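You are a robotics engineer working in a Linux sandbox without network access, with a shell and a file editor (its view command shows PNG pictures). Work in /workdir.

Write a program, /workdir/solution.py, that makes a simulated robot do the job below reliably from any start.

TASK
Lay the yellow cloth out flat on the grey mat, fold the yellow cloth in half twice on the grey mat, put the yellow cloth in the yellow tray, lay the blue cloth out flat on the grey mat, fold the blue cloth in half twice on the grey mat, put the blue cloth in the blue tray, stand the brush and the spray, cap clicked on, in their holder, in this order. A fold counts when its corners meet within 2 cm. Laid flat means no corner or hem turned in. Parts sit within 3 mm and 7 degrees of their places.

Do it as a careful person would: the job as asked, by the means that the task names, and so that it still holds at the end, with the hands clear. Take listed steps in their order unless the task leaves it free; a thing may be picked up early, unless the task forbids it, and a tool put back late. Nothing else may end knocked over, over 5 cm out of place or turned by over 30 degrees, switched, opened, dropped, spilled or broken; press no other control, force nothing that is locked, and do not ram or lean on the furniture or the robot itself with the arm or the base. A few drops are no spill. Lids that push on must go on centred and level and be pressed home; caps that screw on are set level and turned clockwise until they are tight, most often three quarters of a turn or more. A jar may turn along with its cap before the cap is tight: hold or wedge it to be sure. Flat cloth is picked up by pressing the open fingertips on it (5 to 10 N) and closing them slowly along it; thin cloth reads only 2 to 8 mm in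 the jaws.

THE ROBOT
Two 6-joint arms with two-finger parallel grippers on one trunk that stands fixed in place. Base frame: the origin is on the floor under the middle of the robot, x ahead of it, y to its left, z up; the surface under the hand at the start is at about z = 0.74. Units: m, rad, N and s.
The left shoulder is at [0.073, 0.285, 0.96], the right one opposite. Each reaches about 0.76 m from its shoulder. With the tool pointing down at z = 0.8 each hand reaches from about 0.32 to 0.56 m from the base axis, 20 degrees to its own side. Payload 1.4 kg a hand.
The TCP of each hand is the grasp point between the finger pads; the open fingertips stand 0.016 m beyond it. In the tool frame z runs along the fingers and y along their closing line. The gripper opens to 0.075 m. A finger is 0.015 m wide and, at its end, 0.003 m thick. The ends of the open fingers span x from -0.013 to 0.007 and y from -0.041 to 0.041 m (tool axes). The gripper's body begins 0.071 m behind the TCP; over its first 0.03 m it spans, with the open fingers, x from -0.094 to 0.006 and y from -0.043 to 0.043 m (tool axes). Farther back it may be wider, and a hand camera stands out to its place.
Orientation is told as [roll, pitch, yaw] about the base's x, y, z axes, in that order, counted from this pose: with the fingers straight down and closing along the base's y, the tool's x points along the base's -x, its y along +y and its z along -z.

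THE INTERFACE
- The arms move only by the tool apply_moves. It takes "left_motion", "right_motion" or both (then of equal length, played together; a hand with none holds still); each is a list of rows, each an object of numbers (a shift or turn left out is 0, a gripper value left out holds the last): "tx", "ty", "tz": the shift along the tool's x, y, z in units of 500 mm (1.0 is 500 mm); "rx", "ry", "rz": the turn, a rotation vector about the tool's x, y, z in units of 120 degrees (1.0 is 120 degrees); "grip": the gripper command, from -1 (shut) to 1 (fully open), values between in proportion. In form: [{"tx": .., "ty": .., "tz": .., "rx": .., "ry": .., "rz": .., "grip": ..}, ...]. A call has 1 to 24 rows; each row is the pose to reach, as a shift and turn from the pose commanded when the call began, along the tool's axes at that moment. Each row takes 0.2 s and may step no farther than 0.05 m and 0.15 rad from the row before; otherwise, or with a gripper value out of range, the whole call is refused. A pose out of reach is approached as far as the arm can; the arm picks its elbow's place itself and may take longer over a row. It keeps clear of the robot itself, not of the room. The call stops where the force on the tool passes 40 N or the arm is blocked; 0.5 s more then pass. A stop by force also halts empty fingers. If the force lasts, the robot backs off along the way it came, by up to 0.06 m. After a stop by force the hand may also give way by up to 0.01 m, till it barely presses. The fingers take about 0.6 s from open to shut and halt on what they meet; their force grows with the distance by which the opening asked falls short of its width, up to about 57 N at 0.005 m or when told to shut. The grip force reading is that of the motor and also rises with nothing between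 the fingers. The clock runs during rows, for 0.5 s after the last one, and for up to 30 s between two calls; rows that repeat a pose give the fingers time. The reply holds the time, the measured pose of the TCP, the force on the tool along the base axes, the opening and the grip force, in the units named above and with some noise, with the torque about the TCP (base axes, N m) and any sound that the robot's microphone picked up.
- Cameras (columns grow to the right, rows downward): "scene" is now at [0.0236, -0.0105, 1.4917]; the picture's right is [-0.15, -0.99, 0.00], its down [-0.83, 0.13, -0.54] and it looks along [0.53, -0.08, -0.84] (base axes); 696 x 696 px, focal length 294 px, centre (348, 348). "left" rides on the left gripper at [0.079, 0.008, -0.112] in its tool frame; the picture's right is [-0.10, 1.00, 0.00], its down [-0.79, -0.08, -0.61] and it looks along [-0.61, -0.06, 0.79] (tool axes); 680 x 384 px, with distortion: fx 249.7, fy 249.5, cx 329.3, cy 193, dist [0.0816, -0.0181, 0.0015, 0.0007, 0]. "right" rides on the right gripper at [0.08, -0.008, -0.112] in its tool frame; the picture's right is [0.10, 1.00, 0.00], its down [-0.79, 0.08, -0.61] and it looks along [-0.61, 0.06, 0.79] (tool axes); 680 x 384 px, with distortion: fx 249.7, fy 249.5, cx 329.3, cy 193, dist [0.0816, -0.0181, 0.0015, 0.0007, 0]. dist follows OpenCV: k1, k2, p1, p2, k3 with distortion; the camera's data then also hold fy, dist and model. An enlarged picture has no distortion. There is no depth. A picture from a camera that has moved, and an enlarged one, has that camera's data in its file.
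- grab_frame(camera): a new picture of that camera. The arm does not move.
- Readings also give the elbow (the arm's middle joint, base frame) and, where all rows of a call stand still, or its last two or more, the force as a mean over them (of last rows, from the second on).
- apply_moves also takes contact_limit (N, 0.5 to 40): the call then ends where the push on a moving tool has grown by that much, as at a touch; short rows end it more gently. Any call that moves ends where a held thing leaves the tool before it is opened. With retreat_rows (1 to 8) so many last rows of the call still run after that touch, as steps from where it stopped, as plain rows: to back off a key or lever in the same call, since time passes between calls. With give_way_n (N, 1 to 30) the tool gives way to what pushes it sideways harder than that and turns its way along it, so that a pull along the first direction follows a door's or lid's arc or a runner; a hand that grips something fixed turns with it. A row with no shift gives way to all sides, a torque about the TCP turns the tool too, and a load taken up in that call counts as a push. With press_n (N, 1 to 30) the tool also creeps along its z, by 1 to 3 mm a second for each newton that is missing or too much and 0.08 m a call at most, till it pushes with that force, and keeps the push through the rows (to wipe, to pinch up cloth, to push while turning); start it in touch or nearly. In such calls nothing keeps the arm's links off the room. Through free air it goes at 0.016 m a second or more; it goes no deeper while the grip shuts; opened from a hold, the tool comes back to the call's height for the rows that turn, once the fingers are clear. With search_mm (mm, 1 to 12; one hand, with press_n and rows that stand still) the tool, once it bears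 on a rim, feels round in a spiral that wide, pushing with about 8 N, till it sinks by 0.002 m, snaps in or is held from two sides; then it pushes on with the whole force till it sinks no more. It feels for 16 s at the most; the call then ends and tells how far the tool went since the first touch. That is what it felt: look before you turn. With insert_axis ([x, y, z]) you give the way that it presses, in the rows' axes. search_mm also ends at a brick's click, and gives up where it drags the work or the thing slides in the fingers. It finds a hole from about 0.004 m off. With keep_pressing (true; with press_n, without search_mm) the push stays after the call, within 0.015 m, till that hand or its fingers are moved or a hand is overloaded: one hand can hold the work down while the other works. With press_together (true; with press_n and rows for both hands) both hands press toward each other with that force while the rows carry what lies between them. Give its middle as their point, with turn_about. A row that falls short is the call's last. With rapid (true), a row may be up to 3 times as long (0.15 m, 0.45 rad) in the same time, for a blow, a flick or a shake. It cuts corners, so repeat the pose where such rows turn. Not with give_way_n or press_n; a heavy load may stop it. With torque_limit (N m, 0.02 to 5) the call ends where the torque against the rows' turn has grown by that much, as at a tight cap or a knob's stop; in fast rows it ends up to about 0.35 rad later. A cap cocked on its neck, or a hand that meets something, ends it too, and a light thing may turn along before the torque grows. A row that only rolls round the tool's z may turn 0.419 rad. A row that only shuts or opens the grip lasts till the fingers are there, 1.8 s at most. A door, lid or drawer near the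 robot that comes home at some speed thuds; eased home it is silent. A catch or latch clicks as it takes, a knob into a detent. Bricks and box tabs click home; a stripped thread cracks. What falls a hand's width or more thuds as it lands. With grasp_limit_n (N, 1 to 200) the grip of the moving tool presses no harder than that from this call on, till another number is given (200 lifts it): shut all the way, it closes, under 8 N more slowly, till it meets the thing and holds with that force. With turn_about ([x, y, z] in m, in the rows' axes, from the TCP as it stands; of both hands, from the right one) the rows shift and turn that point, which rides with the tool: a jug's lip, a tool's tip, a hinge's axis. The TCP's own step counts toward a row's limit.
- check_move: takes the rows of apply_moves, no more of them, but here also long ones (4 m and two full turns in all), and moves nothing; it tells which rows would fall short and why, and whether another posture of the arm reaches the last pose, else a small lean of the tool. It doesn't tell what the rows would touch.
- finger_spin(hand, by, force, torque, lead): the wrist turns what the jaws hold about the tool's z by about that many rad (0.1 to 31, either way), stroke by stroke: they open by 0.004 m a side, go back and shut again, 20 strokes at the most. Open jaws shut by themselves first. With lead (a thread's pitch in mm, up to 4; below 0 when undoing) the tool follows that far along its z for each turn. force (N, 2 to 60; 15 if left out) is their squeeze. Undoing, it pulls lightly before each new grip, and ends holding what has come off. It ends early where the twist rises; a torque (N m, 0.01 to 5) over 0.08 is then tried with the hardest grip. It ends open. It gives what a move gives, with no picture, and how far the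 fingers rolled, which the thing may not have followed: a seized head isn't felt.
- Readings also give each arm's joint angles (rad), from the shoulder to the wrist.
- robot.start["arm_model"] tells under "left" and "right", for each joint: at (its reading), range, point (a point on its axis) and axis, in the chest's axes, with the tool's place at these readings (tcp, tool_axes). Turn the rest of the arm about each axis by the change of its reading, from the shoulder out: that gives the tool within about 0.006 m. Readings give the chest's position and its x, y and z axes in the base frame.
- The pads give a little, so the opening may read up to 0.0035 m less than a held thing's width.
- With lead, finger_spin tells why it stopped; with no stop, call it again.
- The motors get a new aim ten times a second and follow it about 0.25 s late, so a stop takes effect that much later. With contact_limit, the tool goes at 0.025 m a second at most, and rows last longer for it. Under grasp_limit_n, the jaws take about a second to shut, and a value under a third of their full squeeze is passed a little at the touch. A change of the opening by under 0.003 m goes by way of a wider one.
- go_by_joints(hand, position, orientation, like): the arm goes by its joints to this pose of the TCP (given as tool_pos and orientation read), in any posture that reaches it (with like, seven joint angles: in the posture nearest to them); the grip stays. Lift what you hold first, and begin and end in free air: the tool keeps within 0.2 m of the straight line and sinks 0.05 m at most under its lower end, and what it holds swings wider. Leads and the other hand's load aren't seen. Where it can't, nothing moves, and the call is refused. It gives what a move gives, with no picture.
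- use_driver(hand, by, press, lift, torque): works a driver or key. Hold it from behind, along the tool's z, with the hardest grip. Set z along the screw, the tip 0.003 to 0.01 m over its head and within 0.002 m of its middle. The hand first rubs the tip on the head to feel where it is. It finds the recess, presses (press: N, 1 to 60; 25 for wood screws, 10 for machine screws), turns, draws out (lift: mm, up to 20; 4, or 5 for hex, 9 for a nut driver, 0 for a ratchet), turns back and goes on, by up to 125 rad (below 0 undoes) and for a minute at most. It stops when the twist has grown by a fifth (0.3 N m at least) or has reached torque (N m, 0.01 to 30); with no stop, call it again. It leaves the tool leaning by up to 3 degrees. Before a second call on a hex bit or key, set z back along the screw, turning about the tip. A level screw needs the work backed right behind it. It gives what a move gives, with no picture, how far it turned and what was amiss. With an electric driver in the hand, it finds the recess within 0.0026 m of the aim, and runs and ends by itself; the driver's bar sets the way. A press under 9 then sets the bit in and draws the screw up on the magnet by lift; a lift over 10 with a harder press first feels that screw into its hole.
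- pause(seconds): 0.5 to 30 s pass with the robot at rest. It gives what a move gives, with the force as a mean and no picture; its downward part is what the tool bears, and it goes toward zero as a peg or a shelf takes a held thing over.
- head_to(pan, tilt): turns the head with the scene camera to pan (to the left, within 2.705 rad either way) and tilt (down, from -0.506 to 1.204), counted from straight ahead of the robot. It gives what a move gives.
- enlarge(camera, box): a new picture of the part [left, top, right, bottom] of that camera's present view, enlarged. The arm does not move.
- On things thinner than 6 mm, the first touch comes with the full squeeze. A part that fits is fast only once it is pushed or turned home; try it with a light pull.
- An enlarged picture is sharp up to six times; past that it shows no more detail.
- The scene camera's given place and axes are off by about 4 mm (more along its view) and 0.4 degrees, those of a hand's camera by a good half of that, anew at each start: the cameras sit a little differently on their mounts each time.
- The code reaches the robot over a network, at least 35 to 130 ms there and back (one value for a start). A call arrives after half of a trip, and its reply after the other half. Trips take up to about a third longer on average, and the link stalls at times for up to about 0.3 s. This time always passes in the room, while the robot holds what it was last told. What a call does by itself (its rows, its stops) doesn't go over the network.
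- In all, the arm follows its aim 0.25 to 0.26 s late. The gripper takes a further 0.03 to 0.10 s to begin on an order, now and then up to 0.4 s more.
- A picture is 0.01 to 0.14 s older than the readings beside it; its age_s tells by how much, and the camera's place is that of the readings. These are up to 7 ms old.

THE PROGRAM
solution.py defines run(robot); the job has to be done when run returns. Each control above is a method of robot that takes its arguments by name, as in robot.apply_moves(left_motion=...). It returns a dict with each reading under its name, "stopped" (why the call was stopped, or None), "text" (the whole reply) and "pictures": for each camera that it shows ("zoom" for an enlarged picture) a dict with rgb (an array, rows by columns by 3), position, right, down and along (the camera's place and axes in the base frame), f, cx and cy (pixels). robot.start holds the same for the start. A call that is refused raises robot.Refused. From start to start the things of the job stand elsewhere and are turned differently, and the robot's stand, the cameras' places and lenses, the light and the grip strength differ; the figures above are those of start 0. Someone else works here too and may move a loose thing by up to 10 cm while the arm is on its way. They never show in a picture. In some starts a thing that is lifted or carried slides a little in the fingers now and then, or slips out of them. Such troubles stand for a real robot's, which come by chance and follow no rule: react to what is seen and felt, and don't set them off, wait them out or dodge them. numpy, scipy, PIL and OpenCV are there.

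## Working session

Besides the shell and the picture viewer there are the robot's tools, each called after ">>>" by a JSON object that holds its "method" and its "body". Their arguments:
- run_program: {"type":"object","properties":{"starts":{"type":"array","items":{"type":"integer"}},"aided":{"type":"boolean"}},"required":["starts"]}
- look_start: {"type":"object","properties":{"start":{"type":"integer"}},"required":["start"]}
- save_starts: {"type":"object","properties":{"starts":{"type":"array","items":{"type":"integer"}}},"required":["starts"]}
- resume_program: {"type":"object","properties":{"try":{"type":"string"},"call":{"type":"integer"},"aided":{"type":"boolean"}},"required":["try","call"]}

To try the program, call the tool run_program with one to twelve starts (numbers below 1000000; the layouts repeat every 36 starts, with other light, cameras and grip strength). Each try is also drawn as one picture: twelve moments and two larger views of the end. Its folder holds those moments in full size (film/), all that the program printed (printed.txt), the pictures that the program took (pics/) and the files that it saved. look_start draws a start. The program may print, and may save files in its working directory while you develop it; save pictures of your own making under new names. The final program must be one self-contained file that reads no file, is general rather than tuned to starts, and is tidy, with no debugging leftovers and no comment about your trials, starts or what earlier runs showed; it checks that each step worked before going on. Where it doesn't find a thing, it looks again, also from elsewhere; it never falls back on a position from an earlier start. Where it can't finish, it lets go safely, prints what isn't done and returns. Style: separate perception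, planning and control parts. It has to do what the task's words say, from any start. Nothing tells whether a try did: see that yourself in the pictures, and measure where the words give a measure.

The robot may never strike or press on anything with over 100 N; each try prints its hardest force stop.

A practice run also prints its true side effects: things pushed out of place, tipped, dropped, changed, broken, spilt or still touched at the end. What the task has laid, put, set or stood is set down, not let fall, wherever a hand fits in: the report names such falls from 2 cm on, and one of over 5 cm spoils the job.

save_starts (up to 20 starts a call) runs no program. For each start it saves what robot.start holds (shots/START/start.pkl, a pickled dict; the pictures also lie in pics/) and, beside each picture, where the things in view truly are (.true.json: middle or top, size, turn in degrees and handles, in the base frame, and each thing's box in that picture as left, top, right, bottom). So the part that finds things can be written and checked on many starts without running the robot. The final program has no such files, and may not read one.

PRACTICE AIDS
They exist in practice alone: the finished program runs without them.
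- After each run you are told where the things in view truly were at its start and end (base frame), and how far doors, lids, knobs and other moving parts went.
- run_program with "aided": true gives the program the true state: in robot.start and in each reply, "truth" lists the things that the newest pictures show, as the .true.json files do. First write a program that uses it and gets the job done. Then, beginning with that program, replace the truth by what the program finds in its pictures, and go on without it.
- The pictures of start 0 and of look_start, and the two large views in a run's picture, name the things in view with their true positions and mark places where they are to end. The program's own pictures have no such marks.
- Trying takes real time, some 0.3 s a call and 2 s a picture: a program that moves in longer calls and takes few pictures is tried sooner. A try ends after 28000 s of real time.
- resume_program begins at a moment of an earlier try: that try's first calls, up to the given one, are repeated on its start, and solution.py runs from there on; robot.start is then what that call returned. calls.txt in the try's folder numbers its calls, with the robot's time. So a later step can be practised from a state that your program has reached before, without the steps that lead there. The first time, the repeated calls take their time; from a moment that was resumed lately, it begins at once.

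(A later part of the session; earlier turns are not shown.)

```bash
cd /workdir; cat src/30_cloth.py; cat src/90_job.py; cat dev/e37.py; cat dev/dbg.py
```

```text
# ----------------------------------------------------------------------------
# Perception: trays and cloths
# ----------------------------------------------------------------------------

COLOURS = {"yellow": (24, 122), "blue": (106, 95)}  # hue, least saturation
TRAY_HALF, TRAY_RIM, TRAY_FLOOR = 0.088, 0.02, 0.004
CLOTH_SIDE, CLOTH_HEIGHT = 0.25, 0.002
SPREAD_AREA, LAYERED_AREA = 0.044, 0.038  # a smaller cloth has no two free corners to count on
BULGE = 0.004  # by which a well-folded cloth looks larger than it is
SCATTER, SPARE = 0.02, 0.0025  # the most by which the corners of a fold may lie apart, and how well that is seen
SHARP = 0.25  # the least squareness of a free corner


def colour_mask(view, colour):
    hue, least = COLOURS[colour]
    hsv = cv2.cvtColor(cv2.GaussianBlur(view.rgb, (0, 0), 0.7), cv2.COLOR_RGB2HSV).astype(np.float32)
    return ((abs(wrap(hsv[..., 0] - hue, 180)) < 11) & (hsv[..., 1] > least) & (hsv[..., 2] > 25)).astype(np.uint8)


def hull_mask(view, points):
    hull = cv2.convexHull(np.round(view.project(points) * 8).astype(np.int32))
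    return cv2.fillConvexPoly(np.zeros(view.rgb.shape[:2], np.uint8), hull, 1, shift=3)


def tray_box(tray, margin=0.0):
    return [at(place, height) for place in tray.place(SQUARE * (TRAY_HALF + margin)) for height in (0.0, TRAY_RIM)]


def find_tray(view, colour):
    """The square of this colour that has a tray's size, or None."""
    mask = colour_mask(view, colour).astype(np.float32)
    grid = Grid(view.on_level(np.array(mask.shape[::-1]) / 2), 0.45, 0.003)
    top = view.sample(mask, grid.points(TRAY_RIM / 2))
    size, best = int(2 * TRAY_HALF / grid.step), (0.0, None)
    for yaw in np.radians(np.arange(-45, 45, 5)):
        turn = cv2.getRotationMatrix2D(tuple((np.array(top.shape) - 1) / 2), -np.degrees(yaw), 1.0)
        upright = cv2.warpAffine(top, turn, top.shape)
        inside, near, far = (cv2.blur(upright, (n, n)) * n * n for n in (size - 2, size + 4, size + 10))
        score = 3 * inside / (size - 2) ** 2 - 2 - (far - near) / (12 * size + 84)
        row, column = np.unravel_index(score.argmax(), score.shape)
        pixel = cv2.invertAffineTransform(turn) @ [column, row, 1]
        best = max(best, (score.max(), Square(grid.place(pixel), yaw)), key=lambda pair: pair[0])
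    return refine_tray(view, mask, best[1]) if best[0] > 0.35 else None


def tray_is_at(view, colour, tray):
    return colour_mask(view, colour)[hull_mask(view, tray_box(tray, -0.003)) > 0].mean() > 0.95


def refine_tray(view, mask, tray):
    """Fit the tray's silhouette to the mask's border."""
    inner = cv2.distanceTransform(mask.astype(np.uint8), cv2.DIST_L2, 5)
    distance = cv2.distanceTransform(1 - mask.astype(np.uint8), cv2.DIST_L2, 5) - inner
    shares = np.linspace(0.12, 0.88, 15)[:, None]

    def gaps(x):
        square, points = Square(x[:2], x[2]), []
        corners = square.place(SQUARE * TRAY_HALF)
        for a, b in zip(corners, np.roll(corners, -1, 0)):
            faces_camera = left_of(b - a) @ (view.pose.p[:2] - a) < 0
            points += [at(place, 0.002 if faces_camera else TRAY_RIM) for place in a + shares * (b - a)]
        return ndimage.map_coordinates(distance, view.project(points).T[::-1], order=1, mode="nearest")

    x = least_squares(gaps, [*tray.middle, tray.yaw], loss="cauchy", f_scale=2.0, x_scale=[0.01, 0.01, 0.1]).x
    return Square(x[:2], x[2])


def resampled(loop, step=0.001):
    closed = np.vstack([loop, loop[:1]])
    length = np.r_[0, np.cumsum(np.linalg.norm(np.diff(closed, axis=0), axis=1))]
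    marks = np.arange(0, length[-1], step)
    return np.stack([np.interp(marks, length, closed[:, k]) for k in (0, 1)], 1)


def signed_area(loop):
    return 0.5 * float(np.sum(loop[:, 0] * np.roll(loop[:, 1], -1) - loop[:, 1] * np.roll(loop[:, 0], -1)))


@dataclass
class Corner:
    """A sharp turn of a cloth's outline, which runs counterclockwise."""
    place: np.ndarray
    index: int
    edges: np.ndarray  # directions of the outline's two arms: the one before, the one after
    angle: float
    square: float  # near 1 for a sharp right angle
    quality: float  # near 1 if it also lies flat and single

    @property
    def inward(self):
        return unit(self.edges.sum(0))


@dataclass
class Hem:
    """A stretch of the outline that may be a hem between two corners."""
    ends: np.ndarray
    ways: np.ndarray  # its direction from each end
    length: float
    score: float  # above 0 for a likely one


class Cloth:
    """A cloth as one picture shows it, laid onto the table's plane."""

    def __init__(self, view, mask, hidden, height):
        self.view, self.mask, self.height = view, mask, height
        contour = max(cv2.findContours(mask, cv2.RETR_EXTERNAL, cv2.CHAIN_APPROX_NONE)[0], key=len)[:, 0]
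        contour = ndimage.gaussian_filter1d(contour.astype(float), 1.0, axis=0, mode="wrap")
        outline = resampled(view.on_level(contour, height)[:, :2])
        self.outline = outline if signed_area(outline) > 0 else outline[::-1]
        self.area = signed_area(self.outline)
        self.grid = Grid((outline.min(0) + outline.max(0)) / 2, np.ptp(outline, axis=0) / 2 + 0.02, 0.001)
        self.filled = cv2.fillPoly(np.zeros(self.grid.shape, np.uint8),
                                   [np.round(self.grid.pixel(outline)).astype(np.int32)], 1)
        self.depth = cv2.distanceTransform(self.filled, cv2.DIST_L2, 5) * self.grid.step
        self.middle = self.grid.place(np.argwhere(self.filled).mean(0)[::-1])
        self.top = view.sample(view.rgb, self.grid.points(height))
        self.creases = self._creases()
        pixels = np.round(view.project([at(place, height) for place in self.outline])).astype(int)
        pixels = np.clip(pixels, 0, np.array(mask.shape[::-1]) - 1)
        self.cut = cv2.dilate(hidden, np.ones((9, 9), np.uint8))[pixels[:, 1], pixels[:, 0]] > 0
        self.corners = self._corners()

    def _creases(self):
        """The steepness of the shading within the outline, in shares of the brightness per millimetre."""
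        inside = (self.depth > 0.0025).astype(np.float32)
        light = np.log(self.top.max(-1).astype(np.float32) + 5)
        smooth = cv2.GaussianBlur(light * inside, (0, 0), 1.5) / (cv2.GaussianBlur(inside, (0, 0), 1.5) + 1e-6)
        return np.hypot(*np.gradient(smooth)) * inside

    def stretch(self, index, first, last):
        return self.outline[np.arange(index + first, index + last, np.sign(last - first)) % len(self.outline)]

    def _angles(self, span):
        before, after = (np.roll(self.outline, k, 0) - self.outline for k in (span, -span))
        return (np.arctan2(*before.T[::-1]) - np.arctan2(*after.T[::-1])) % (2 * np.pi)

    def _corners(self):
        sharp, wide = self._angles(9), self._angles(30)
        turn = sharp + self._angles(18)
        peaks = (turn == ndimage.minimum_filter1d(turn, 21, mode="wrap")) & (np.minimum(sharp, wide + 0.2) < 2.5)
        corners = []
        for index in np.nonzero(peaks & ~ndimage.maximum_filter1d(self.cut, 21, mode="wrap"))[0]:
            arms = [self.stretch(index, 3 * way, 22 * way) for way in (-1, 1)]
            edges = np.array([unit(arm[-7:].mean(0) - arm[:7].mean(0)) for arm in arms])
            angle = (heading(edges[0]) - heading(edges[1])) % (2 * np.pi)
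            place = self.outline[index]
            if 0.5 < angle < 2.4:
                normals = np.array([left_of(edge) for edge in edges])
                meeting = np.linalg.solve(normals, [n @ arm.mean(0) for n, arm in zip(normals, arms)])
                place = meeting if norm(meeting - place) < 0.005 else place
            shape = np.array([(sharp[index] - 1.68) / 0.3, (angle - np.pi / 2) / 0.25, (wide[index] - np.pi / 2) / 0.35])
            near = (np.linalg.norm(self.grid.points()[..., :2] - place, axis=-1) < 0.04) & (self.depth > 0.003)
            creased = np.percentile(self.creases[near], 92) if near.any() else 1.0
            square = float(np.exp(-shape @ shape / 4))
            corners.append(Corner(place, int(index), edges, angle, square, square / (1 + (creased / 0.03) ** 2)))
        return corners

    def hems(self):
        """Stretches between two corners, scored by how long, straight and smooth they are."""
        hems = []
        for a, b in itertools.permutations([corner for corner in self.corners if corner.angle < 2.6], 2):
            count, chord, line = (b.index - a.index) % len(self.outline), norm(b.place - a.place), unit(b.place - a.place)
            if not 0.12 < chord < CLOTH_SIDE + 0.018 or not 100 < count < 330:
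                continue
            points = self.stretch(a.index, 0, count)
            insets = (points - a.place) @ left_of(line)
            band = points[count // 8:-count // 8:2, None] + np.outer([0.004, 0.008, 0.014, 0.022], left_of(line))
            rough = np.minimum(self.grid.look_up(self.creases, band), 0.05).mean()
            length = min(CLOTH_SIDE, chord + 0.6 * (count / 1000 - chord) * (insets.min() > -0.015))
            ends = sum(0.6 * c.square + 0.3 * c.quality - 0.5 * max(0.0, c.angle - 1.9) for c in (a, b))
            score = 8 * (length - CLOTH_SIDE) + 25 * insets.min() - 6 * insets.max() - 50 * rough + ends
            ways = np.array([unit(points[55] - points[8]), unit(points[-55] - points[-8])])
            hems.append(Hem(np.array([a.place, b.place]), ways, length, float(score)))
        return hems

    def places(self, inset):
        """All places that lie so far within the outline."""
        return self.grid.place(np.argwhere(self.depth > inset)[:, ::-1])

    def core(self, inset):
        """The corners of what lies so far within the outline."""
        places = (1000 * self.places(inset)).astype(np.float32)
        return cv2.approxPolyDP(cv2.convexHull(places), 4, True)[:, 0].astype(float) / 1000 if len(places) else []

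    def pleat_share(self, start, end):
        """How far along this side of the cloth, as a share, its shading is the roughest."""
        shares, inward = np.linspace(0.08, 0.92, 40), left_of(unit(end - start))
        inward = inward * np.sign(inward @ (self.middle - start))
        places = start + shares[:, None, None] * (end - start) + np.array([0.02, 0.04, 0.06, 0.08])[:, None] * inward
        weights = self.grid.look_up(self.creases, places).mean(1) ** 2 + 1e-9
        return float(weights @ shares / weights.sum())

    def halfway(self, start, end):
        """The middle of a side, counting the length that a ripple takes up."""
        hidden = max(0.0, CLOTH_SIDE + 0.004 - norm(end - start))
        return (start + end) / 2 + unit(end - start) * hidden / 2 * np.clip((self.pleat_share(start, end) - 0.5) / 0.15, -1, 1)

    def top_layer(self, yaw, height):
        """The places of the uppermost layer: what a small square covers that slides about on it without crossing an edge."""
        grid = Grid(self.middle, np.ptp(self.outline, axis=0) / 2 + 0.02, 0.0005)
        inside = self.view.sample(self.mask, grid.points(height)) > 0
        light = np.log(self.view.sample(self.view.rgb, grid.points(height)).sum(-1, dtype=np.float32) + 20)
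        down, right = np.gradient(cv2.GaussianBlur(light, (0, 0), 1.0) - cv2.GaussianBlur(light, (0, 0), 4.0))
        edges = np.sqrt(np.hypot(*(cv2.GaussianBlur(part, (0, 0), 2.0) for part in (right ** 2 - down ** 2, 2 * right * down))))
        _, labels, stats, _ = cv2.connectedComponentsWithStats((edges > 3.3 * np.median(edges[inside])).astype(np.uint8))
        smooth = inside & ((labels == 0) | (stats[labels, cv2.CC_STAT_AREA] < 40))
        probe, grown = (cv2.fillConvexPoly(np.zeros((61, 61), np.uint8), np.round(30 - turned(SQUARE * half, yaw)[:, ::-1]).astype(np.int32), 1)
                        for half in (15, 20))
        count, labels, stats, _ = cv2.connectedComponentsWithStats(cv2.erode(smooth.astype(np.uint8), probe))
        if count < 2:
            return self.middle[None]
        top = cv2.dilate((labels == 1 + stats[1:, cv2.CC_STAT_AREA].argmax()).astype(np.uint8), grown)
        return grid.place(max(cv2.findContours(top, cv2.RETR_EXTERNAL, cv2.CHAIN_APPROX_NONE)[0], key=len)[:, 0])

    def tip(self, place):
        """The sharp, free corner at this place, or None."""
        tips = [corner for corner in self.corners if norm(corner.place - place) < 0.016 and corner.square > SHARP]
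        return max(tips, key=lambda corner: corner.square, default=None)


class Quad:
    """Four straight hems fitted to a cloth's outline, counterclockwise."""

    def __init__(self, cloth):
        outline = cloth.outline
        corners = cv2.boxPoints(cv2.minAreaRect(outline.astype(np.float32))).astype(float)
        corners = corners if signed_area(corners) > 0 else corners[::-1]
        for _ in range(3):
            shares, insets = self._measure(corners, outline)
            lines = []
            for k, start in enumerate(corners):
                mine = (abs(insets).argmin(0) == k) & (abs(shares[k] - 0.5) < 0.4)
                points = outline[mine] if mine.sum() > 10 else np.array([start, corners[(k + 1) % 4]])
                line = cv2.fitLine((1000 * points).astype(np.float32), cv2.DIST_HUBER, 0, 0.01, 0.01).ravel()
                lines.append([*left_of(line[:2]), left_of(line[:2]) @ line[2:] / 1000])
            pairs = np.stack([np.roll(lines, 1, 0), lines], 1)
            if abs(np.linalg.det(pairs[..., :2])).min() < 0.5:
                break
            corners = np.linalg.solve(pairs[..., :2], pairs[..., 2:])[..., 0]
        shares, insets = self._measure(corners, outline)
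        self.corners, self.middle = corners, corners.mean(0)
        self.lengths = np.linalg.norm(np.roll(corners, -1, 0) - corners, axis=1)
        self.midpoints = (np.roll(corners, -1, 0) + corners) / 2
        self.corner_gaps = np.maximum(np.linalg.norm(outline[:, None] - corners, axis=-1).min(0), 0.0)
        self.hem_gaps = np.array([np.max(abs(insets[k]), initial=0.0,
                                         where=(abs(insets).argmin(0) == k) & (abs(shares[k] - 0.5) < 0.4))
                                  for k in range(4)])

    @staticmethod
    def _measure(corners, points):
        """For each hem and point: how far along the hem it lies, as a share, and how far inside."""
        hems = np.roll(corners, -1, 0) - corners
        offsets = points - corners[:, None]
        lengths = np.linalg.norm(hems, axis=1, keepdims=True) + 1e-9
        return ((offsets * hems[:, None]).sum(-1) / lengths ** 2,
                (offsets * (hems[:, ::-1] * [-1, 1])[:, None]).sum(-1) / lengths)

    def inward(self, k):
        return unit(unit(self.corners[k - 1] - self.corners[k]) + unit(self.corners[(k + 1) % 4] - self.corners[k]))

    def hem(self, k, cloth):
        """This side as a hem, between the cloth's nearest points to its corners."""
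        corners = np.roll(self.corners, -k, 0)[:2]
        way = unit(corners[1] - corners[0])
        ends = cloth.outline[np.linalg.norm(cloth.outline[:, None] - corners, axis=-1).argmin(0)]
< truncated lines 268-321 >
...quad, spine, 2).values()))


def has_quarter_size(quad, slack=0.0):
    return max(abs(quad.lengths - CLOTH_SIDE / 2 - BULGE).max(), quad.corner_gaps.max(), quad.hem_gaps.max() + 0.008) < SCATTER + slack


def is_quartered(cloth, quad, spine, crease):
    """Whether the cloth lies in four layers with its folds these ways, and its own corners meet with room to spare."""
    return has_quarter_size(quad) and all(pile.gap < SCATTER + (-SPARE if k == quad.corner(-spine - crease) else SPARE)
                                          for k, pile in piles(cloth, quad, crease, 4).items())


def is_stowed(cloth, quad, spine, crease, tray):
    """Whether the cloth lies within the tray, still folded."""
    return (abs(tray.offset(cloth.outline)).max() < TRAY_HALF + 0.02 and 0.012 < cloth.area < 0.021
            and any(k == quad.corner(-spine - crease) and pile.gap < SCATTER + SPARE for k, pile in piles(cloth, quad, crease, 4).items()))


def contact(cloth, tray):
    """The middle of where the cloth lies against the tray's rim or over it; None if it does not."""
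    touching = abs(tray.offset(cloth.outline)).max(1) < TRAY_HALF + 0.012
    return cloth.outline[touching].mean(0) if touching.sum() > 8 else None


def overhang(mat, places):
    """How far these places reach beyond the mat."""
    return float(abs(mat.offset(places)).max() - MAT_HALF)


def find_cloth(view, colour, tray=None):
    """The largest patch of this colour outside its tray, or None."""
    hidden = np.zeros(view.rgb.shape[:2], np.uint8)
    hidden[[0, -1]] = hidden[:, [0, -1]] = 1
    if tray is not None:
        hidden |= hull_mask(view, tray_box(tray, 0.004))
    mask = cv2.morphologyEx(colour_mask(view, colour) & (1 - hidden), cv2.MORPH_OPEN, np.ones((2, 2), np.uint8))
    return largest_patch(view, np.maximum(mask, np.roll(mask, -1, (0, 1))) & colour_mask(view, colour) & (1 - hidden), hidden, CLOTH_HEIGHT)


def find_stowed_cloth(empty, view, colour):
    """The cloth in its tray, which is paler than the tray in a like picture of it empty; or None."""
    before, now = (np.ptp(np.log(cv2.GaussianBlur(picture.rgb, (0, 0), 1.5) + 8.0), axis=-1) for picture in (empty, view))
    mask = colour_mask(view, colour) & ((before - now > 0.025) | (colour_mask(empty, colour) == 0))
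    for operation, size in ((cv2.MORPH_OPEN, 3), (cv2.MORPH_CLOSE, 9), (cv2.MORPH_OPEN, 7)):
        mask = cv2.morphologyEx(mask, operation, np.ones((size, size), np.uint8))
    return largest_patch(view, mask, np.zeros_like(mask), 2 * TRAY_FLOOR)


def largest_patch(view, mask, hidden, height):
    count, labels, stats, _ = cv2.connectedComponentsWithStats(mask)
    if count < 2 or stats[1:, cv2.CC_STAT_AREA].max() < 600:
        return None
    return Cloth(view, (labels == 1 + stats[1:, cv2.CC_STAT_AREA].argmax()).astype(np.uint8), hidden, height)


def hangs_from(view, colour, tip):
    """Whether a hand's camera shows the cloth reaching up to the fingertips."""
    count, labels, stats, _ = cv2.connectedComponentsWithStats(colour_mask(view, colour))
    column, row = np.round(view.project([tip])[0]).astype(int)
    return any(stats[label, cv2.CC_STAT_AREA] > 1500 for label in set(labels[row - 15:row + 15, column - 75:column + 75].ravel()) - {0})


def has_moved(before, now, colour):
    """Whether the later of two like pictures shows this colour where the earlier one does not."""
    new = colour_mask(now, colour) > cv2.dilate(colour_mask(before, colour), np.ones((7, 7), np.uint8))
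    return cv2.morphologyEx(new.astype(np.uint8), cv2.MORPH_OPEN, np.ones((3, 3), np.uint8)).sum() > 200

# ----------------------------------------------------------------------------
# The whole job
# ----------------------------------------------------------------------------

STEPS = ("lay flat, fold twice and stow the yellow cloth", "lay flat, fold twice and stow the blue cloth",
         "stand the brush in the holder", "click the cap on the spray", "stand the spray in the holder")


def do_steps(motion, cameras, room):
    """Work through the steps, yielding after each."""
    items = ItemJob(motion, cameras, room)
    cloths = [ClothJob(motion, cameras, room, colour, side) for colour, side in (("yellow", 1), ("blue", -1))]
    for cloth in cloths:
        cloth.find_tray()
    for cloth in cloths:
        items.look()
        yield cloth.do()
    yield items.stand_in_holder(BRUSH)
    yield items.put_cap_on()
    for kind in (SPRAY, BRUSH):
        items.stand_in_holder(kind)
    yield items.put_cap_on()


def run(robot):
    motion = Motion(robot)
    cameras, room, done = Cameras(motion), None, 0
    try:
        room = Room(motion.arms, set_up(motion, cameras))
        for _ in do_steps(motion, cameras, room):
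            print("Done:", STEPS[done])
            done += 1
    except (Failed, robot.Refused) as reason:
        if room:
            Hands(motion, cameras, room).stand_down()
        print(f"Stopped: {reason}.\nNot done:", "; ".join(STEPS[done:]))
LIMIT = 900
def CORNER(job, p, inward, label):
    H = job.hands; h = 'right' if p[1] < 0 else 'left'
    for hh, turn in itertools.product((h, 'left' if h == 'right' else 'right'), (0, -0.5, 0.5, -1.0, 1.0)):
        yaw = heading(inward) + turn
        hold = reachable_hold(job.room, hh, at(p + 0.02 * inward, 0.075), yaw, 0.35 * along(yaw))
        if hold and job.room.way_in({hh: hold.pose()}) is not None and H.approach({hh: hold.pose()}, {hh: 0.075}):
            SAVE('corner_' + label, ZOOM(H, hh, label, (130, 0, 550, 237), (760, 430))); H.park([hh]); break
def DEV_HOOK(job):
    t = job.hands.motion.reply['time_s']
    if job.last == 'fold2' and job.crease is not None:
        way = unit(job.spine + job.crease); CORNER(job, job.quad.corners[np.argmin(job.quad.corners @ way)], way, 'open')
    if t > LIMIT - 80 * (job.state == LOOSE): raise Failed('time')
def run(robot):
    try:
        no = int(_os.getcwd().split('start')[-1].split('_')[0]); order = 'blue yellow items' if no % 2 else 'yellow blue items'
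        m, c, room = RESUMED(robot); DBG(order); PHOTOS['after'] = True
        jobs = {cc: ClothJob(m, c, room, cc, s) for cc, s in (('yellow', 1), ('blue', -1))}
        for j in jobs.values(): j.find_tray()
        items = ItemJob(m, c, room)
        for what in order.split():
            try:
                if m.reply['time_s'] > LIMIT - 150: break
                if what == 'items':
                    for step in (lambda: items.stand_in_holder(BRUSH), items.put_cap_on, lambda: items.stand_in_holder(SPRAY)):
                        try: step(); DBG('STEP OK', NOW(m))
                        except Failed as e: DBG('FAILED', e)
                else:
                    j = jobs[what]; items.look(); j.do(); DBG('DONE', what, NOW(m))
                    way = unit(max((turned(cc, j.tray.yaw) for cc in SQUARE), key=lambda w: w @ (j.tray.middle - room.mat.place([-0.1, 0]))))
                    CORNER(j, j.tray.middle - 0.075 * way, way, 'stowed')
            except Failed as e: DBG('FAILED', e); break
            except Exception:
                import traceback; DBG(traceback.format_exc()); Hands(m, c, room).stand_down(); break
    except Exception:
        import traceback; DBG(traceback.format_exc())

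import pickle as _pk, time as _time, os as _os
np.set_printoptions(precision=4, suppress=True, linewidth=200)
_T0 = _time.time()
def DBG(*a):
    with open('log.txt', 'a') as f: print(*a, file=f)
_N = [0]
def SAVE(name, obj):
    _N[0] += 1
    if isinstance(obj, np.ndarray):
        cv2.imwrite(f'd{_N[0]:03d}_{name}.jpg', obj[..., ::-1] if obj.ndim == 3 else obj, [1, 92])
    else:
        d = {k: ((v.p, v.R) if isinstance(v, Pose) else v) for k, v in obj.__dict__.items()}
        _pk.dump(d, open(f'd{_N[0]:03d}_{name}.pk', 'wb'))
def LOAD(f):
    v = View.__new__(View); d = _pk.load(open(f, 'rb'))
    v.__dict__.update({k: (Pose(*x) if isinstance(x, tuple) else x) for k, x in d.items()}); return v
_call = Motion.call
_CALLS = [0]
def _logged(self, name, **k):
    t0 = self.reply['time_s']; r = _call(self, name, **k); _CALLS[0] += 1
    n = len(k.get('left_motion', k.get('right_motion', [])))
    with open('texts.txt', 'a') as f: print(f'#{_CALLS[0]} {name} rows={n} dt={r.get("time_s", t0) - t0:.1f}', ' | '.join(l for l in r['text'].split('\n') if not any(w in l for w in ('elbow', 'chest', 'torque:', 'head pan', 'orientation'))) if name == 'apply_moves' else '', file=f)
    cut = r.get('stopped') or next((key + ' ' + str(r[key]) for key in r if 'out of reach' in key), None)
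    extra = [l for l in r['text'].split('\n') if ('sound' in l or 'leant' in l or 'heard' in l)]
    if cut or extra: DBG('   !', _CALLS[0], name, cut, extra)
    if 'truth' in r: self.truth = {**getattr(self, 'truth', {}), **{t['name']: t for t in r['truth']}}
    return r
Motion.call = _logged
def NOW(m): return f"[#{_CALLS[0]} t={m.reply['time_s']} real={_time.time()-_T0:.0f}]"
def DRAW(cloth, marks=(), scale=2):
    im = cv2.resize(cloth.top, None, fx=scale, fy=scale, interpolation=cv2.INTER_CUBIC)
    P = lambda p: tuple(int(v) for v in np.round((cloth.grid.pixel(p) + 0.5) * scale - 0.5))
    for c in cloth.corners:
        col = (255, 0, 0) if c.quality > 0.3 else (255, 255, 255)
        cv2.circle(im, P(c.place), 4, col, 1)
        cv2.putText(im, f'{c.quality:.2f}', P(c.place + 0.012 * c.inward), 0, 0.5, col, 1)
    for p in marks: cv2.drawMarker(im, P(p), (255, 0, 255), 1, 12, 2)
    cv2.putText(im, f'A={cloth.area*1e4:.0f}', (2, im.shape[0] - 5), 0, 0.6, (0, 255, 0), 1)
    n = max(im.shape[:2] + (330 * scale,)); out = np.zeros((n, n, 3), np.uint8); out[:im.shape[0], :im.shape[1]] = im
    return out
def STATE(m, hs=('right',)):
    def tipz(h): p = m.pose(h); return round(((p.tip[2] - TABLE) - 0.005 * abs(p.R[2, 0])) * 1e3, 1)
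    return ' | '.join(f"{h[0]} {m.pose(h).tip[:2].round(3)} z={tipz(h)} tilt={np.degrees(m.pose(h).R[2,1]):.1f} w={m.width(h)*1e3:.1f} g={m.reply[h+'_gripper_force']:.0f} F={m.force(h).round(0)}" for h in hs) + f" t={m.reply['time_s']} #{_CALLS[0]}"
_NAMES = {'brush': 'dust brush', 'spray': 'screen spray', 'cap': 'spray cap'}
def TRUTH(hand, b):
    T = getattr(hand.motion, 'truth', {}); t = T.get(_NAMES[b.kind.name])
    if not t or 'grey mat' not in T: return (b.foot - [0, 0, TABLE]).round(4).tolist()
    c = np.array(t['centre']) + np.r_[hand.room.mat.middle - T['grey mat']['top'][:2], 0]
    return f"err{((b.foot + b.axis * t['size'][2] / 2 - c) * 1e3).round(1).tolist()} tilt{t.get('tilt')}"
def SIGHT(hand, view, body, seen, tag='sight'):
    im = view.rgb.copy()
    for b, col in ((body, (0, 255, 0)), (seen, (255, 0, 255))):
        for p in view.project(silhouette(b.kind, b.foot, b.axis, view.pose.p)) if b else (): cv2.circle(im, tuple(np.round(np.clip(p, -9, 999)).astype(int).tolist()), 2, col, -1)
    SAVE(f'{tag}_{body.kind.name}', im); SAVE(f'{tag}_{body.kind.name}', view)
    DBG(' ', tag, body.kind.name, 'expected', TRUTH(hand, body), 'seen', seen and (((seen.foot - body.foot) * 1e3).round(1).tolist(), TRUTH(hand, seen), round(float(likeness(view, item_mask(view, body.kind.colour), body.kind, seen.foot, seen.axis)), 2)))

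PHOTOS = {'keep': (), 'air': False}
def SNAP(hands, hs, label):
    if label not in PHOTOS['keep']: return
    ims = []
    for h in hs:
        im = cv2.resize(hands.cameras.enlarged(h, [235, 75, 435, 188]).rgb, (400, 226), interpolation=cv2.INTER_AREA); im = np.clip(im.astype(np.float32) ** 0.8 * 3.3, 0, 255).astype(np.uint8)
        cv2.putText(im, f'{h[0]} {label} w={hands.motion.width(h)*1e3:.1f}', (3, 216), 0, 0.55, (255, 0, 255), 2); ims.append(im)
    SAVE('snap_' + label, np.vstack(ims))
def AIR(hands):
    if PHOTOS['air']: SAVE('air', hands.cameras.scene([hands.motion.pose(h).tip[:2] for h in HANDS], 0.05, 0.10).rgb)
def SEEN(job, name):
    cl, q = job.cloth, job.quad
    if cl is None: DBG('SEEN', name, None); return
    SAVE(name, cl.view); SAVE(name, DRAW(cl, q.corners))
    tips = [round(max((c.square for c in cl.corners if norm(c.place - k) < 0.016), default=0.0), 1) for k in q.corners]
    DBG('SEEN', job.colour, name, f'd{_N[0]:03d} A={cl.area*1e4:.0f} len', (q.lengths * 1e3).round().astype(int).tolist(), 'cgap', (q.corner_gaps * 1e3).round().astype(int).tolist(), 'hgap', int(q.hem_gaps.max() * 1e3), 'tips', tips, 'over', round(overhang(job.room.mat, cl.outline) * 1e3), NOW(job.hands.motion))
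def RESUMED(robot):
    """Motion, cameras and room at a resumed moment, with the start's calibration cached."""
    no = int(_os.getcwd().split('start')[-1].split('_')[0]); m = Motion(robot); c = Cameras(m); f = f'/workdir/cal/{no}.pk'
    if m.reply['time_s'] > 1:
        for h in HANDS: m.adrift[h] = True; m.resume_command(h)
    if _os.path.exists(f) and m.reply['time_s'] > 1:
        d = _pk.load(open(f, 'rb')); c.head = d['head']; c.correction = Pose(*d['corr']); mat = Square(*d['mat'])
        for h in HANDS: m.arms[h].errors = d[h]
        m.move({h: [parking_pose(h)] for h in HANDS})
        m.call('head_to', pan=c.head[0], tilt=c.head[1]); c.whole('scene')
    else:
        mat = set_up(m, c); d = dict(head=c.head, corr=(c.correction.p, c.correction.R), mat=(mat.middle, mat.yaw), **{h: m.arms[h].errors for h in HANDS})
        _pk.dump(d, open('cal.pk', 'wb'))
    DBG(_os.getcwd(), mat, NOW(m))
    return m, c, Room(m.arms, mat)
def FILM(hands, label, hs=HANDS, box=(170, 0, 510, 192)):
    ims = []
    for h in hs:
        im = cv2.resize(hands.cameras.enlarged(h, box).rgb, (510, 288), interpolation=cv2.INTER_AREA); im = np.clip(im.astype(np.float32) ** 0.8 * 3.3, 0, 255).astype(np.uint8)[::-1, ::-1].copy()
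        cv2.putText(im, f'{h[0]} {label} z={(hands.motion.pose(h).tip[2]-TABLE)*1e3:.0f} w={hands.motion.width(h)*1e3:.1f}', (3, 280), 0, 0.6, (255, 0, 255), 2); ims.append(im)
    SAVE('film_' + label, np.vstack(ims))
def ZOOM(H, h, label, box=(215, 60, 455, 196), size=(420, 238)):
    im = cv2.resize(H.cameras.enlarged(h, box).rgb, size, interpolation=cv2.INTER_AREA); im = np.clip(im.astype(np.float32) ** 0.8 * 3.3, 0, 255).astype(np.uint8)[::-1, ::-1].copy()
    cv2.putText(im, f'{h[0]} {label} z={(H.motion.pose(h).tip[2]-TABLE)*1e3:.0f} w={H.motion.width(h)*1e3:.1f}', (3, size[1] - 8), 0, 0.55, (255, 0, 255), 2); return im
def SHEET(name, ims, cols=4):
    ims = ims + [ims[0] * 0] * (-len(ims) % cols); SAVE(name, np.vstack([np.hstack(ims[k:k + cols]) for k in range(0, len(ims), cols)]))
def AFTER_DOWN(hand, held, find_place):
    if not PHOTOS.get('after'): return
    h = hand.look_at_held(held); T = getattr(hand.motion, 'truth', {})
    if held.kind is CAP and 'spray cap' in T and 'screen spray' in T: DBG('   TRUE cap-spray', ((np.array(T['spray cap']['centre']) - T['screen spray']['centre']) * 1e3).round(1), T['spray cap'].get('tilt'), T['screen spray'].get('tilt'))

def ARCH(H, h):
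    v = H.cameras.enlarged(h, (170, 20, 510, 212)); SAVE('arch', v); SAVE('arch', v.rgb[::-1, ::-1].copy()); DBG(' arch', STATE(H.motion, HANDS))
```

```bash
cd /workdir; sed -n 266,325p src/30_cloth.py; cat dev/hist.py; cat dev/q8.py; python3 dev/hist.py 074
```

```text
        way = unit(corners[1] - corners[0])
        ends = cloth.outline[np.linalg.norm(cloth.outline[:, None] - corners, axis=-1).argmin(0)]
        flaw = self.corner_gaps[k] + self.corner_gaps[(k + 1) % 4] + self.hem_gaps[k]
        return Hem(ends, np.array([way, -way]), min(CLOTH_SIDE, self.lengths[k]), -12 * flaw + 8 * min(0.0, self.lengths[k] - CLOTH_SIDE))

    def corner(self, way):
        """The number of the corner that lies farthest this way."""
        return int(np.argmax(self.corners @ way))

    def facing(self, way):
        """The number of the hem that lies farthest this way."""
        return int(np.argmax([left_of(unit(self.corners[k] - self.corners[(k + 1) % 4])) @ way for k in range(4)]))


def is_spread(cloth, quad):
    """Whether the cloth lies single and four-sided, though it may be pleated or have a tip turned in."""
    return cloth.area > SPREAD_AREA and quad.hem_gaps.max() < 0.022 and 0.17 < quad.lengths.min() and quad.lengths.max() < 0.29


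def has_full_size(cloth, quad):
    """Whether its hems are straight and of their whole length, whatever the tips are like."""
    ends = np.array([cloth.tip(corner).place if cloth.tip(corner) else corner for corner in quad.corners])
    sides = np.linalg.norm(ends - np.roll(ends, 1, 0), axis=1) - CLOTH_SIDE
    return sides.min() > -0.015 and sides.max() < 0.014 and cloth.area > 0.0607 and quad.hem_gaps.max() < 0.0095


def farthest(places, way):
    return places[(places @ way).argmax()]


@dataclass
class Pile:
    """The corners that a fold lays on one another."""
    top: np.ndarray  # the place of the uppermost
    shift: np.ndarray  # the way from there to the others
    gap: float  # how far apart they lie, covered ones too


def piles(cloth, quad, fold, layers):
    """The two piles opposite the fold that lies this way, by the number of their corner."""
    first, found = quad.facing(-fold), {}
    top = cloth.top_layer(heading(quad.inward(first)) + np.pi / 4, cloth.height + (layers - 1) * CLOTH_HEIGHT)
    for k, root in np.array([[first, first - 1], [first + 1, first + 2]]) % 4:
        corners = np.array([farthest(top, -quad.inward(k))] + [farthest(cloth.outline, -turned(quad.inward(k), turn)) for turn in (-0.35, 0.35)])
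        lengths = np.linalg.norm(corners - quad.corners[root], axis=1)
        covered = max(0.0, lengths[0] + lengths.max() - CLOTH_SIDE - BULGE)
        found[k] = Pile(corners[0], corners[1:].mean(0) - corners[0] + covered * fold,
                        max(covered, np.linalg.norm(corners - corners[:, None], axis=-1).max()))
    return found


def is_halved(cloth, quad, spine):
    """Whether the cloth lies double with its fold this way, and its corners meet in pairs."""
    sides = np.roll(quad.lengths, -quad.facing(spine)) - [CLOTH_SIDE, CLOTH_SIDE / 2] * 2
    return (abs(sides - BULGE).max() < 0.018 and quad.corner_gaps.max() < 0.016 and quad.hem_gaps.max() < 0.014
            and all(pile.gap < SCATTER for pile in piles(cloth, quad, spine, 2).values()))


def has_quarter_size(quad, slack=0.0):
    return max(abs(quad.lengths - CLOTH_SIDE / 2 - BULGE).max(), quad.corner_gaps.max(), quad.hem_gaps.max() + 0.008) < SCATTER + slack
import sys,glob,re
for d in sorted(glob.glob(f'/workdir/runs/{sys.argv[1]}_start*'),key=lambda d:int(d.split('start')[1].split('_')[0])):
    out=[]
    for l in open(d+'/log.txt'):
        m=re.match(r'SEEN (\w+) (\w+) d(\d+) A=(\d+).*t=(\d+)',l)
        if m: out.append(f"{m[2][:11]}:{m[4]}")
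        elif l.startswith('STATE') and l[6]!='0': out[-1]+='='+'LFHQS'[int(l[6])]
        elif l.startswith('FORCED'): out[-1]+='!'
        elif l.startswith(('FAILED','DONE','Traceback')): out.append(l.strip()[:34])
        elif 'DISTURBED' in l: out.append('DIST')
        elif 'flaps' in l: out.append('<'+''.join(re.findall(r'flaps (\w)\w+ \[(.*?)\]',l)[0]).replace('.','')+'>')
        elif l.startswith('   !') and 'left the tool' not in l: out.append('{'+l[5:50].strip()+'}')
    print(d.split('start')[1],' '.join(out))
"""q8.py RUNS a b: fold1 / over / fold2 in one fixed frame, with numbers."""
import sys; sys.path.insert(0,'/workdir/dev')
from sq import *
ims=[]; R=[]
for run in sys.argv[1].split(','):
 for d in sorted(glob.glob(f'/workdir/runs/{run}_*')):
  L=looks(d)
  for i in range(len(L)-2):
    if [x[1] for x in L[i:i+3]]!=['fold1','over','fold2']: continue
    col=L[i][0]; s=np.array([1.,0]); c=np.array([0,1. if col=='yellow' else -1.]); C=[S.find_cloth(S.LOAD(f'{d}/d{n-1:03d}_{nm}.pk'),col) for _,nm,n,_ in L[i:i+3]]; Q=[S.Quad(x) for x in C]
    q=Q[0]; O=q.corners[q.corner(-s-c)]; c=S.unit(q.midpoints[q.facing(c)]-q.midpoints[q.facing(-c)]); s=S.left_of(c)*np.sign(S.left_of(c)[0])
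    row=[]
    for j,cl in enumerate(C):
        w=400 if j==0 else 240; P=O+(np.arange(230)[::-1]*0.0007-0.014)[:,None,None]*s+(np.arange(w)[::-1]*0.0007-0.02)[None,:,None]*c
        im=cl.view.sample(cl.view.rgb,np.dstack([P,np.full(P.shape[:2],S.TABLE+0.002)])); im=np.clip(170*(im/np.median(cl.view.rgb[cl.mask>0].max(-1)))**1.5,0,255).astype(np.uint8)
        cv2.drawMarker(im,(w-29,229-20),(255,255,255),0,14,1); row.append(im)
    P=S.piles(C[2],Q[2],c,4); k=Q[2].corner(-s-c); o=[j for j in P if j!=k][0]
    mv=-(np.min((C[1].outline-O)@c)-np.min((C[0].outline-O)@c)); f=lambda p:[round(-p.shift@c*1e3),round(-p.shift@s*1e3)]
    if k in P: R.append([mv*1e3,*f(P[k]),*f(P[o]),P[k].gap*1e3]); print(d[-3:],L[i][2],np.round(R[-1]))
    im=np.hstack(row); cv2.putText(im,f'{d[-3:]} {L[i][2]} {"OK" if S.is_quartered(C[2],Q[2],s,c) else "NO"}',(3,14),0,0.5,(255,255,255),1); ims.append(im)
print('median',np.median(R,0)); a,b=map(int,sys.argv[2:4]); sheet(ims[a:b],2)
133 heap:180 drag:252 skim:532 stretch:525 stretch:514 hang:623 stretch:640=F fold1:327=H over:166 fold2:166 skim:543 skim:568 stretch:604 hang:612 hang:640 corner_wipe:630 corner_pull:598 stretch:605 hang:628 corner_pull:595 stretch:604 corner_wipe:597 turn:537 corner_pull:517 corner_wipe:525 hang:571 stretch:591 stretch:599 corner_wipe:601 skim:560 stretch:636 corner_wipe:640 hang:644=F fold1:331=H over:166 fold2:167=Q FAILED time
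135 heap:212 drag:543 hang:571 hang:627=F fold1:332=H over:162 fold2:178 skim:465 hang:552 hang:556 hang:600 stretch:618 corner_wipe:618 turn:486 hang:608 stretch:636=F fold1:329=H over:164 fold2:164=Q stowed:153=S DONE blue [#391 t=559.9 real=612] heap:283 drag:625 hang:603 stretch:643 turn:541 corner_wipe:540 hang:590 {506 apply_moves stopped in row 8 (right hand)} stretch:632 corner_wipe:634=F fold1:329=H over:170 fold2:176 FAILED time
138 heap:295 drag:568 hang:624 corner_wipe:618 turn:529 corner_wipe:528 hang:649 corner_wipe:647=F fold1:341=H over:166 fold2:168=Q stowed:163=S DONE yellow [#213 t=290.2 real=300 heap:180 drag:153 skim:410 hang:634=F fold1:338=H over:167 fold2:167=Q stowed:133=S DONE blue [#361 t=511.6 real=554] {411 apply_moves None ['heard: snap']}
139 heap:162 drag:308 skim:579 stretch:625=F fold1:333=H {114 apply_moves stopped in row 3 (left hand):} over:164 fold2:165=Q stowed:152=S DONE blue [#156 t=208.8 real=229] heap:332 drag:554 stretch:618 stretch:627 corner_wipe:624 corner_wipe:625 hang:601 hang:596 stretch:599 corner_wipe:600 corner_wipe:601 hang:631 corner_wipe:628=F fold1:331=H over:164 fold2:166=Q stowed:168=S DONE yellow [#395 t=551.6 real=544 {464 apply_moves None ['heard: snap']}
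142 heap:300 drag:543 hang:646 corner_wipe:646 corner_wipe:643 turn:485 corner_wipe:481 hang:596 stretch:628 hang:605 stretch:629 hang:572 stretch:581 hang:607 stretch:620 stretch:623 hang:626 hang:607 stretch:635 shift:641=F fold1:338=H over:163 fold2:168 skim:544 hang:545 stretch:549 hang:597 hang:594 stretch:609 corner_wipe:605 hang:611 stretch:620 hang:568 FAILED time
146 heap:266 drag:592 stretch:622 shift:626 corner_wipe:625 corner_wipe:623 turn:511 corner_wipe:511 hang:595 stretch:636=F fold1:333=H over:192 fold2:194 skim:331 skim:344 skim:457 hang:223 drag:169 skim:299 drag:341 drag:329 skim:461 skim:606 stretch:615 hang:590 stretch:604 stretch:612=F fold1:325=H over:169 fold2:174 skim:468 FAILED time
148 heap:306 drag:501 hang:559 stretch:605 stretch:627 stretch:628=F fold1:334=H over:178 fold2:183 skim:460 hang:589 stretch:625=F fold1:324=H over:164 fold2:166=Q stowed:164=S DONE yellow [#284 t=403.6 real=430 heap:221 drag:583 {321 apply_moves stopped in row 5 (left hand):} hang:522 stretch:579 stretch:563 stretch:560 hang:613 stretch:628 corner_pull:628=F fold1:338=H over:162 fold2:169 skim:390 hang:472 stretch:515 drag:608 corner_wipe:606 corner_wipe:608 turn:483 FAILED time
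149 heap:182 drag:184 skim:221 {97 apply_moves left hand out of reach, approa} skim:308 skim:524 DIST stretch:524 {175 apply_moves stopped in row 5 (left hand):} hang:489 DIST stretch:489 hang:484 stretch:474 skim:522 DIST stretch:522 hang:490 stretch:510 stretch:497 hang:621 corner_wipe:623=F fold1:337 skim:628 stretch:639 corner_wipe:638 turn:567 hang:613 stretch:614 corner_wipe:615 hang:618 stretch:618 corner_wipe:618 turn:511 hang:638=F fold1:336 skim:637=F fold1:340 FAILED time
154 heap:280 drag:288 drag:525 stretch:610 hang:641 corner_wipe:638=F fold1:324=H over:167 fold2:166=Q stowed:170=S DONE yellow [#179 t=254.2 real=272 heap:177 drag:217 skim:476 hang:590 hang:575 stretch:581 hang:620 stretch:630=F fold1:338=H over:167 fold2:169=Q stowed:152 drag:190 skim:412 skim:624 hang:631=F fold1:328 skim:353 skim:364 skim:619=F fold1:321=H {591 apply_moves stopped in row 3 (left hand):} over:157 fold2:154 FAILED time
157 heap:179 drag:227 {63 apply_moves right hand out of reach, appro} {69 apply_moves right hand out of reach, appro} drag:279 skim:263 skim:241 skim:273 skim:363 drag:306 skim:382 skim:402 skim:409 skim:441 hang:572 stretch:591 shift:605 stretch:598 corner_wipe:598 hang:631 stretch:624 stretch:621 corner_wipe:624 skim:571 stretch:624 stretch:623 corner_wipe:618 skim:600 stretch:600 FAILED time
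158 heap:270 drag:594 stretch:630 corner_wipe:630 shift:640=F fold1:333=H over:169 fold2:176 skim:509 skim:496 stretch:509 hang:597 stretch:595 hang:609 stretch:608 skim:603 stretch:626 hang:613 stretch:604 stretch:609 hang:641=F fold1:331 skim:609 stretch:623 corner_wipe:620 turn:543 corner_wipe:543 hang:642 corner_wipe:641 turn:507 hang:624 hang:620 stretch:636=F fold1:334=H over:167 fold2:168=Q stowed:158 FAILED time
159 heap:177 drag:176 skim:348 skim:593 stretch:594 corner_wipe:603 hang:641=F fold1:329=H {170 apply_moves stopped in row 3 (left hand):} over:168 fold2:172 skim:239 skim:369 skim:561 stretch:626 corner_pull:610 stretch:611 hang:635 corner_wipe:631=F fold1:339=H over:165 fold2:166 skim:236 drag:241 skim:378 skim:573 stretch:577 hang:575 stretch:588 hang:632 shift:639=F fold1:328=H over:170 fold2:170 FAILED time
```

```bash
cd /workdir; cat dev/e39.py; cat dev/ed.py; cat dev/t_feas.py; cat dev/fake2.py | head -60; python3 dev/q8.py 074 0 12
```

```text
LIMIT = 800
COUNT = [0]
NO = int(_os.getcwd().split('start')[-1].split('_')[0]) if 'start' in _os.getcwd() else 0
ClothJob.is_flat = lambda self: self.cloth.area > 0.0595 and self.quad.corner_gaps.max() < 0.015 and self.quad.lengths.min() > 0.236 and self.quad.lengths.max() < 0.268 and self.quad.hem_gaps.max() < 0.011
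def DEV_HOOK(job):
    global END_HELD, EDGE_ROLL
    t = job.hands.motion.reply['time_s']
    job.hands.PINCHING = 7.0; PHOTOS['keep'] = ()
    if job.state == QUARTERED: job.state = LOOSE
    if job.state == HALVED:
        k = NO + COUNT[0]; COUNT[0] += 1
        END_HELD = (0.030, 0.036, 0.042)[k % 3]; EDGE_ROLL, job.hands.PINCHING = ((0.03, 7.0), (0.045, 12.0))[k % 2]
        PHOTOS['keep'] = ('closed', 'down', 'free')
        DBG('VARIANT', END_HELD, EDGE_ROLL)
    if t > LIMIT - 90 * (job.state == LOOSE): raise Failed('time')
def SNAP(hands, hs, label):
    if label in PHOTOS['keep']:
        for h in hs: SAVE('snap_' + label, ZOOM(hands, h, label, (150, 10, 530, 225)))
def run(robot):
    try:
        m, c, room = RESUMED(robot)
        jobs = {cc: ClothJob(m, c, room, cc, s) for cc, s in (('yellow', 1), ('blue', -1))}
        for j in jobs.values(): j.find_tray()
        items = ItemJob(m, c, room)
        try:
            j = jobs['blue' if NO // 6 % 2 else 'yellow']; items.look(); j.do()
        except Failed as e: DBG('FAILED', e)
    except Exception:
        import traceback; DBG(traceback.format_exc())
import re
def sub(f,a,b,n=1):
    s=open('/workdir/src/'+f).read(); assert s.count(a)>=1,(f,a); assert n==0 or s.count(a)==n,(f,a,s.count(a)); open('/workdir/src/'+f,'w').write(s.replace(a,b))
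def between(f,a,b,new):
    s=open('/workdir/src/'+f).read(); i=s.index(a); j=s.index(b,i) if b else len(s); open('/workdir/src/'+f,'w').write(s[:i]+new+s[j:])
"""Feasibility of the cloth plans over all layouts, with synthetic cloths."""
import sys,json,time,os
sys.path.insert(0,'/workdir/dev'); from S import *
os.chdir('/tmp')
def synth(corners):
    mid=np.mean(corners,0)
    v=View(dict(rgb=np.zeros((400,400,3),np.uint8),position=[*mid,1.74],right=[0,-1,0],down=[-1,0,0],along=[0,0,-1],f=1000,cx=200,cy=200))
    cv2.fillPoly(v.rgb,[np.round(v.project([at(c,0.002) for c in corners])*8).astype(np.int32)],(230,190,30),shift=3)
    c=find_cloth(v,'yellow'); return c,Quad(c)
def rect(mid,yaw,a,b): return np.array([mid+turned(s*[a/2,b/2],yaw) for s in SQUARE])
def layout(no):
    T={t['name']:t for t in json.load(open(f'/workdir/shots/{no}/pics/000_scene.true.json'))['things']}
    mat=Square(np.array(T['grey mat']['top'][:2]),0.0); room=Room({h:Arm(h) for h in HANDS},mat)
    trays={s:Square(mat.place([0.14,0.272*s]),0.0) for s in (1,-1)}
    for s in trays: room.things[f't{s}']=rim_balls(trays[s])
    for n,r,h in (('screen spray',0.016,0.092),('dust brush',0.013,0.094),('spray cap',0.012,0.029)):
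        if n in T: room.things[n]=column_balls(T[n]['centre'][:2],r,h)
    return mat,room,trays,T
def grid_layout(x,y):
    mat=Square(np.array([x,y]),0.0); room=Room({h:Arm(h) for h in HANDS},mat)
    trays={s:Square(mat.place([0.14,0.272*s]),0.0) for s in (1,-1)}
    for s in trays: room.things[f't{s}']=rim_balls(trays[s])
    return mat,room,trays
def ramp_of(p): return round((norm(np.mean([p.way[-9][h].tip[:2]-p.way[-7][h].tip[:2] for h in HANDS],0))+0.02)/0.11,1)
if __name__=='__main__':
  for x,y in itertools.product([float(a) for a in sys.argv[1:]],(-0.04,0.01,0.06,0.11,0.16)):
    mat,room,trays=grid_layout(x,y); t=time.time(); out=[]
    cl,q=synth(rect(mat.middle,0.02,0.25,0.25))
    for side in (1,-1):
        p=room.plan(plan_first_fold,cl,q,trays[side]); out+=['| f1',p and ramp_of(p)]
        if not p: continue
        ends=np.mean([p.way[-3][h].tip[:2] for h in HANDS],0); mid=ends-p.onward*(0.104-0.0625)
        _,p2,w=room.plan(plan_second_fold,mid+np.array([[1,-2],[1,2],[-1,2],[-1,-2]])*0.0625,trays[side]); (h,pp),=p2.pinches.items()
        out+=[(mid-mat.middle).round(2),h[0],round(float(pp.lean),1),'endtilt',round(np.degrees(p2.way[-3][h].R[2,1])),'wipe',w and [(h[0],round(float(x.lean),1)) for h,x in w.items()]]
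        p3=room.plan(plan_stow,mid+[0.0625,0],unit(p2.onward-[1,0]),trays[side])
        out+=['st',p3 and (int(round(np.degrees(heading(p3.onward)))),round(float(list(p3.pinches.values())[0].lean),1))]
    print(mat.middle,*out,f'{time.time()-t:.0f}s',flush=True)
"""Dry run of the control code with a perfect fake robot."""
import sys,os; sys.path.insert(0,'/workdir/dev'); sys.argv=sys.argv[:1]
from fake import *
import S as _unused
import importlib; S=sys.modules['sol']
os.chdir('/tmp'); open('log.txt','w').close()
class F2(Fake):
    Refused=RuntimeError; thick=0.0015
    def reply(s):
        r=Fake.reply(s); r['text']='heard: snap'
        for h in S.HANDS: r[h+'_gripper_width']=max(s.w[h],s.thick); r[h+'_joint angles']=[0]*7
        return r
r=F2(); m=S.Motion(r); c=S.Cameras(m); mat=S.Square(np.array([0.433,0.01]),0.0); room=S.Room(m.arms,mat)
V=S.LOAD('/workdir/runs/022_start0/d001_items.pk'); c.scene=lambda *a,**k: V; c.close_up=lambda *a: V; c.whole=lambda *a: V
j=S.ItemJob(m,c,room); j.look(); print(j.bodies.keys(),j.holder)
for k in (S.BRUSH,S.CAP,S.SPRAY):
    r.thick=2*k.radius; b=j.bodies[k]
    print(k.name,j.bring(b,S.cap_seat(j.bodies[S.SPRAY]) if k is S.CAP else S.socket_seat(j.holder,k),j.collar_seen if k is S.CAP else lambda: j.socket_seen(k)),r.t)
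r.thick=0.032; j.make_room(j.bodies[S.SPRAY]); j.hand.stand_down(); r.thick=0.0015
for f in ('/workdir/runs/022_start18/d041_items.pk',):
    import glob; V=S.LOAD(sorted(glob.glob('/workdir/runs/022_start18/d*_items.pk'))[-1]); j.holder=None; j.look(); print(j.bodies)
V=S.LOAD('/workdir/runs/022_start0/d001_items.pk'); j.holder=None; j.look()
S.hangs_from=lambda *a: False; S.ClothJob.look=lambda s: None
from t_feas import synth,rect
cj=S.ClothJob(m,c,room,'yellow',1); cj.hands.undisturbed=lambda: True; cj.hands.has_all_layers=lambda *a: True; cj.tray=S.Square(mat.place([0.14,0.272]),0.0); room.trays['yellow']=cj.tray
cj.cloth,cj.quad=synth(rect(mat.middle,0.02,0.25,0.25)); cj.halve(); print('halved',r.t,cj.spine)
cj.cloth,cj.quad=synth(rect(mat.middle,S.heading(cj.spine),0.125,0.25)); cj.quarter(); print('quartered',r.t,cj.crease)
cj.cloth,cj.quad=synth(rect(mat.middle+[-0.04,0.05],S.heading(cj.crease),0.125,0.125)); cj.stow(); print('stowed',r.t,cj.last)
cj.cloth,cj.quad=synth(rect(mat.middle,0.02,0.25,0.25)); print(cj.mend_corner(0),cj.mend_corner(0),cj.stretch(),cj.hang(-9),r.t)
133 17 [22. 21.  6. 16. -3. 22.]
133 70 [11. 14.  2.  3. -3. 14.]
135 11 [  9.  30. -19.   4.  -4.  46.]
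135 36 [19.  5.  0.  1.  0.  5.]
135 66 [13. 16. -1.  1. -5. 31.]
138 19 [ 4. -3. -2. -1. -5.  5.]
138 39 [19. 13.  6. 11. -4. 14.]
139 11 [20. 13.  0.  7. -7. 14.]
139 49 [17. 11.  1.  2. -4. 11.]
142 43 [17. 16.  8.  1. -4. 18.]
146 23 [ 25. -34.  50.  23. -42.  60.]
146 58 [ 54.  38. -10. -19.  -6.  40.]
148 15 [24. -1. -4. -3. -3. 21.]
148 28 [ 9.  9. -6.  1. -4. 12.]
148 58 [ 9. 32. -6.  5. -6. 34.]
154 15 [20. 14.  4.  4. -3. 14.]
154 43 [19. -1.  7.  5. -3. 10.]
154 69 [21. 16. 12.  4. -1. 20.]
158 13 [13. -8. 11.  4. -5. 34.]
158 70 [19. 15.  3.  7. -3. 15.]
159 17 [13. 14. -1.  7. -1. 21.]
159 40 [ 9. 22.  6. 16. -1. 23.]
159 65 [ 19.  11. -10.   9.   0.  27.]
median [18.6096 14.      1.      4.     -4.     20.1886]
```

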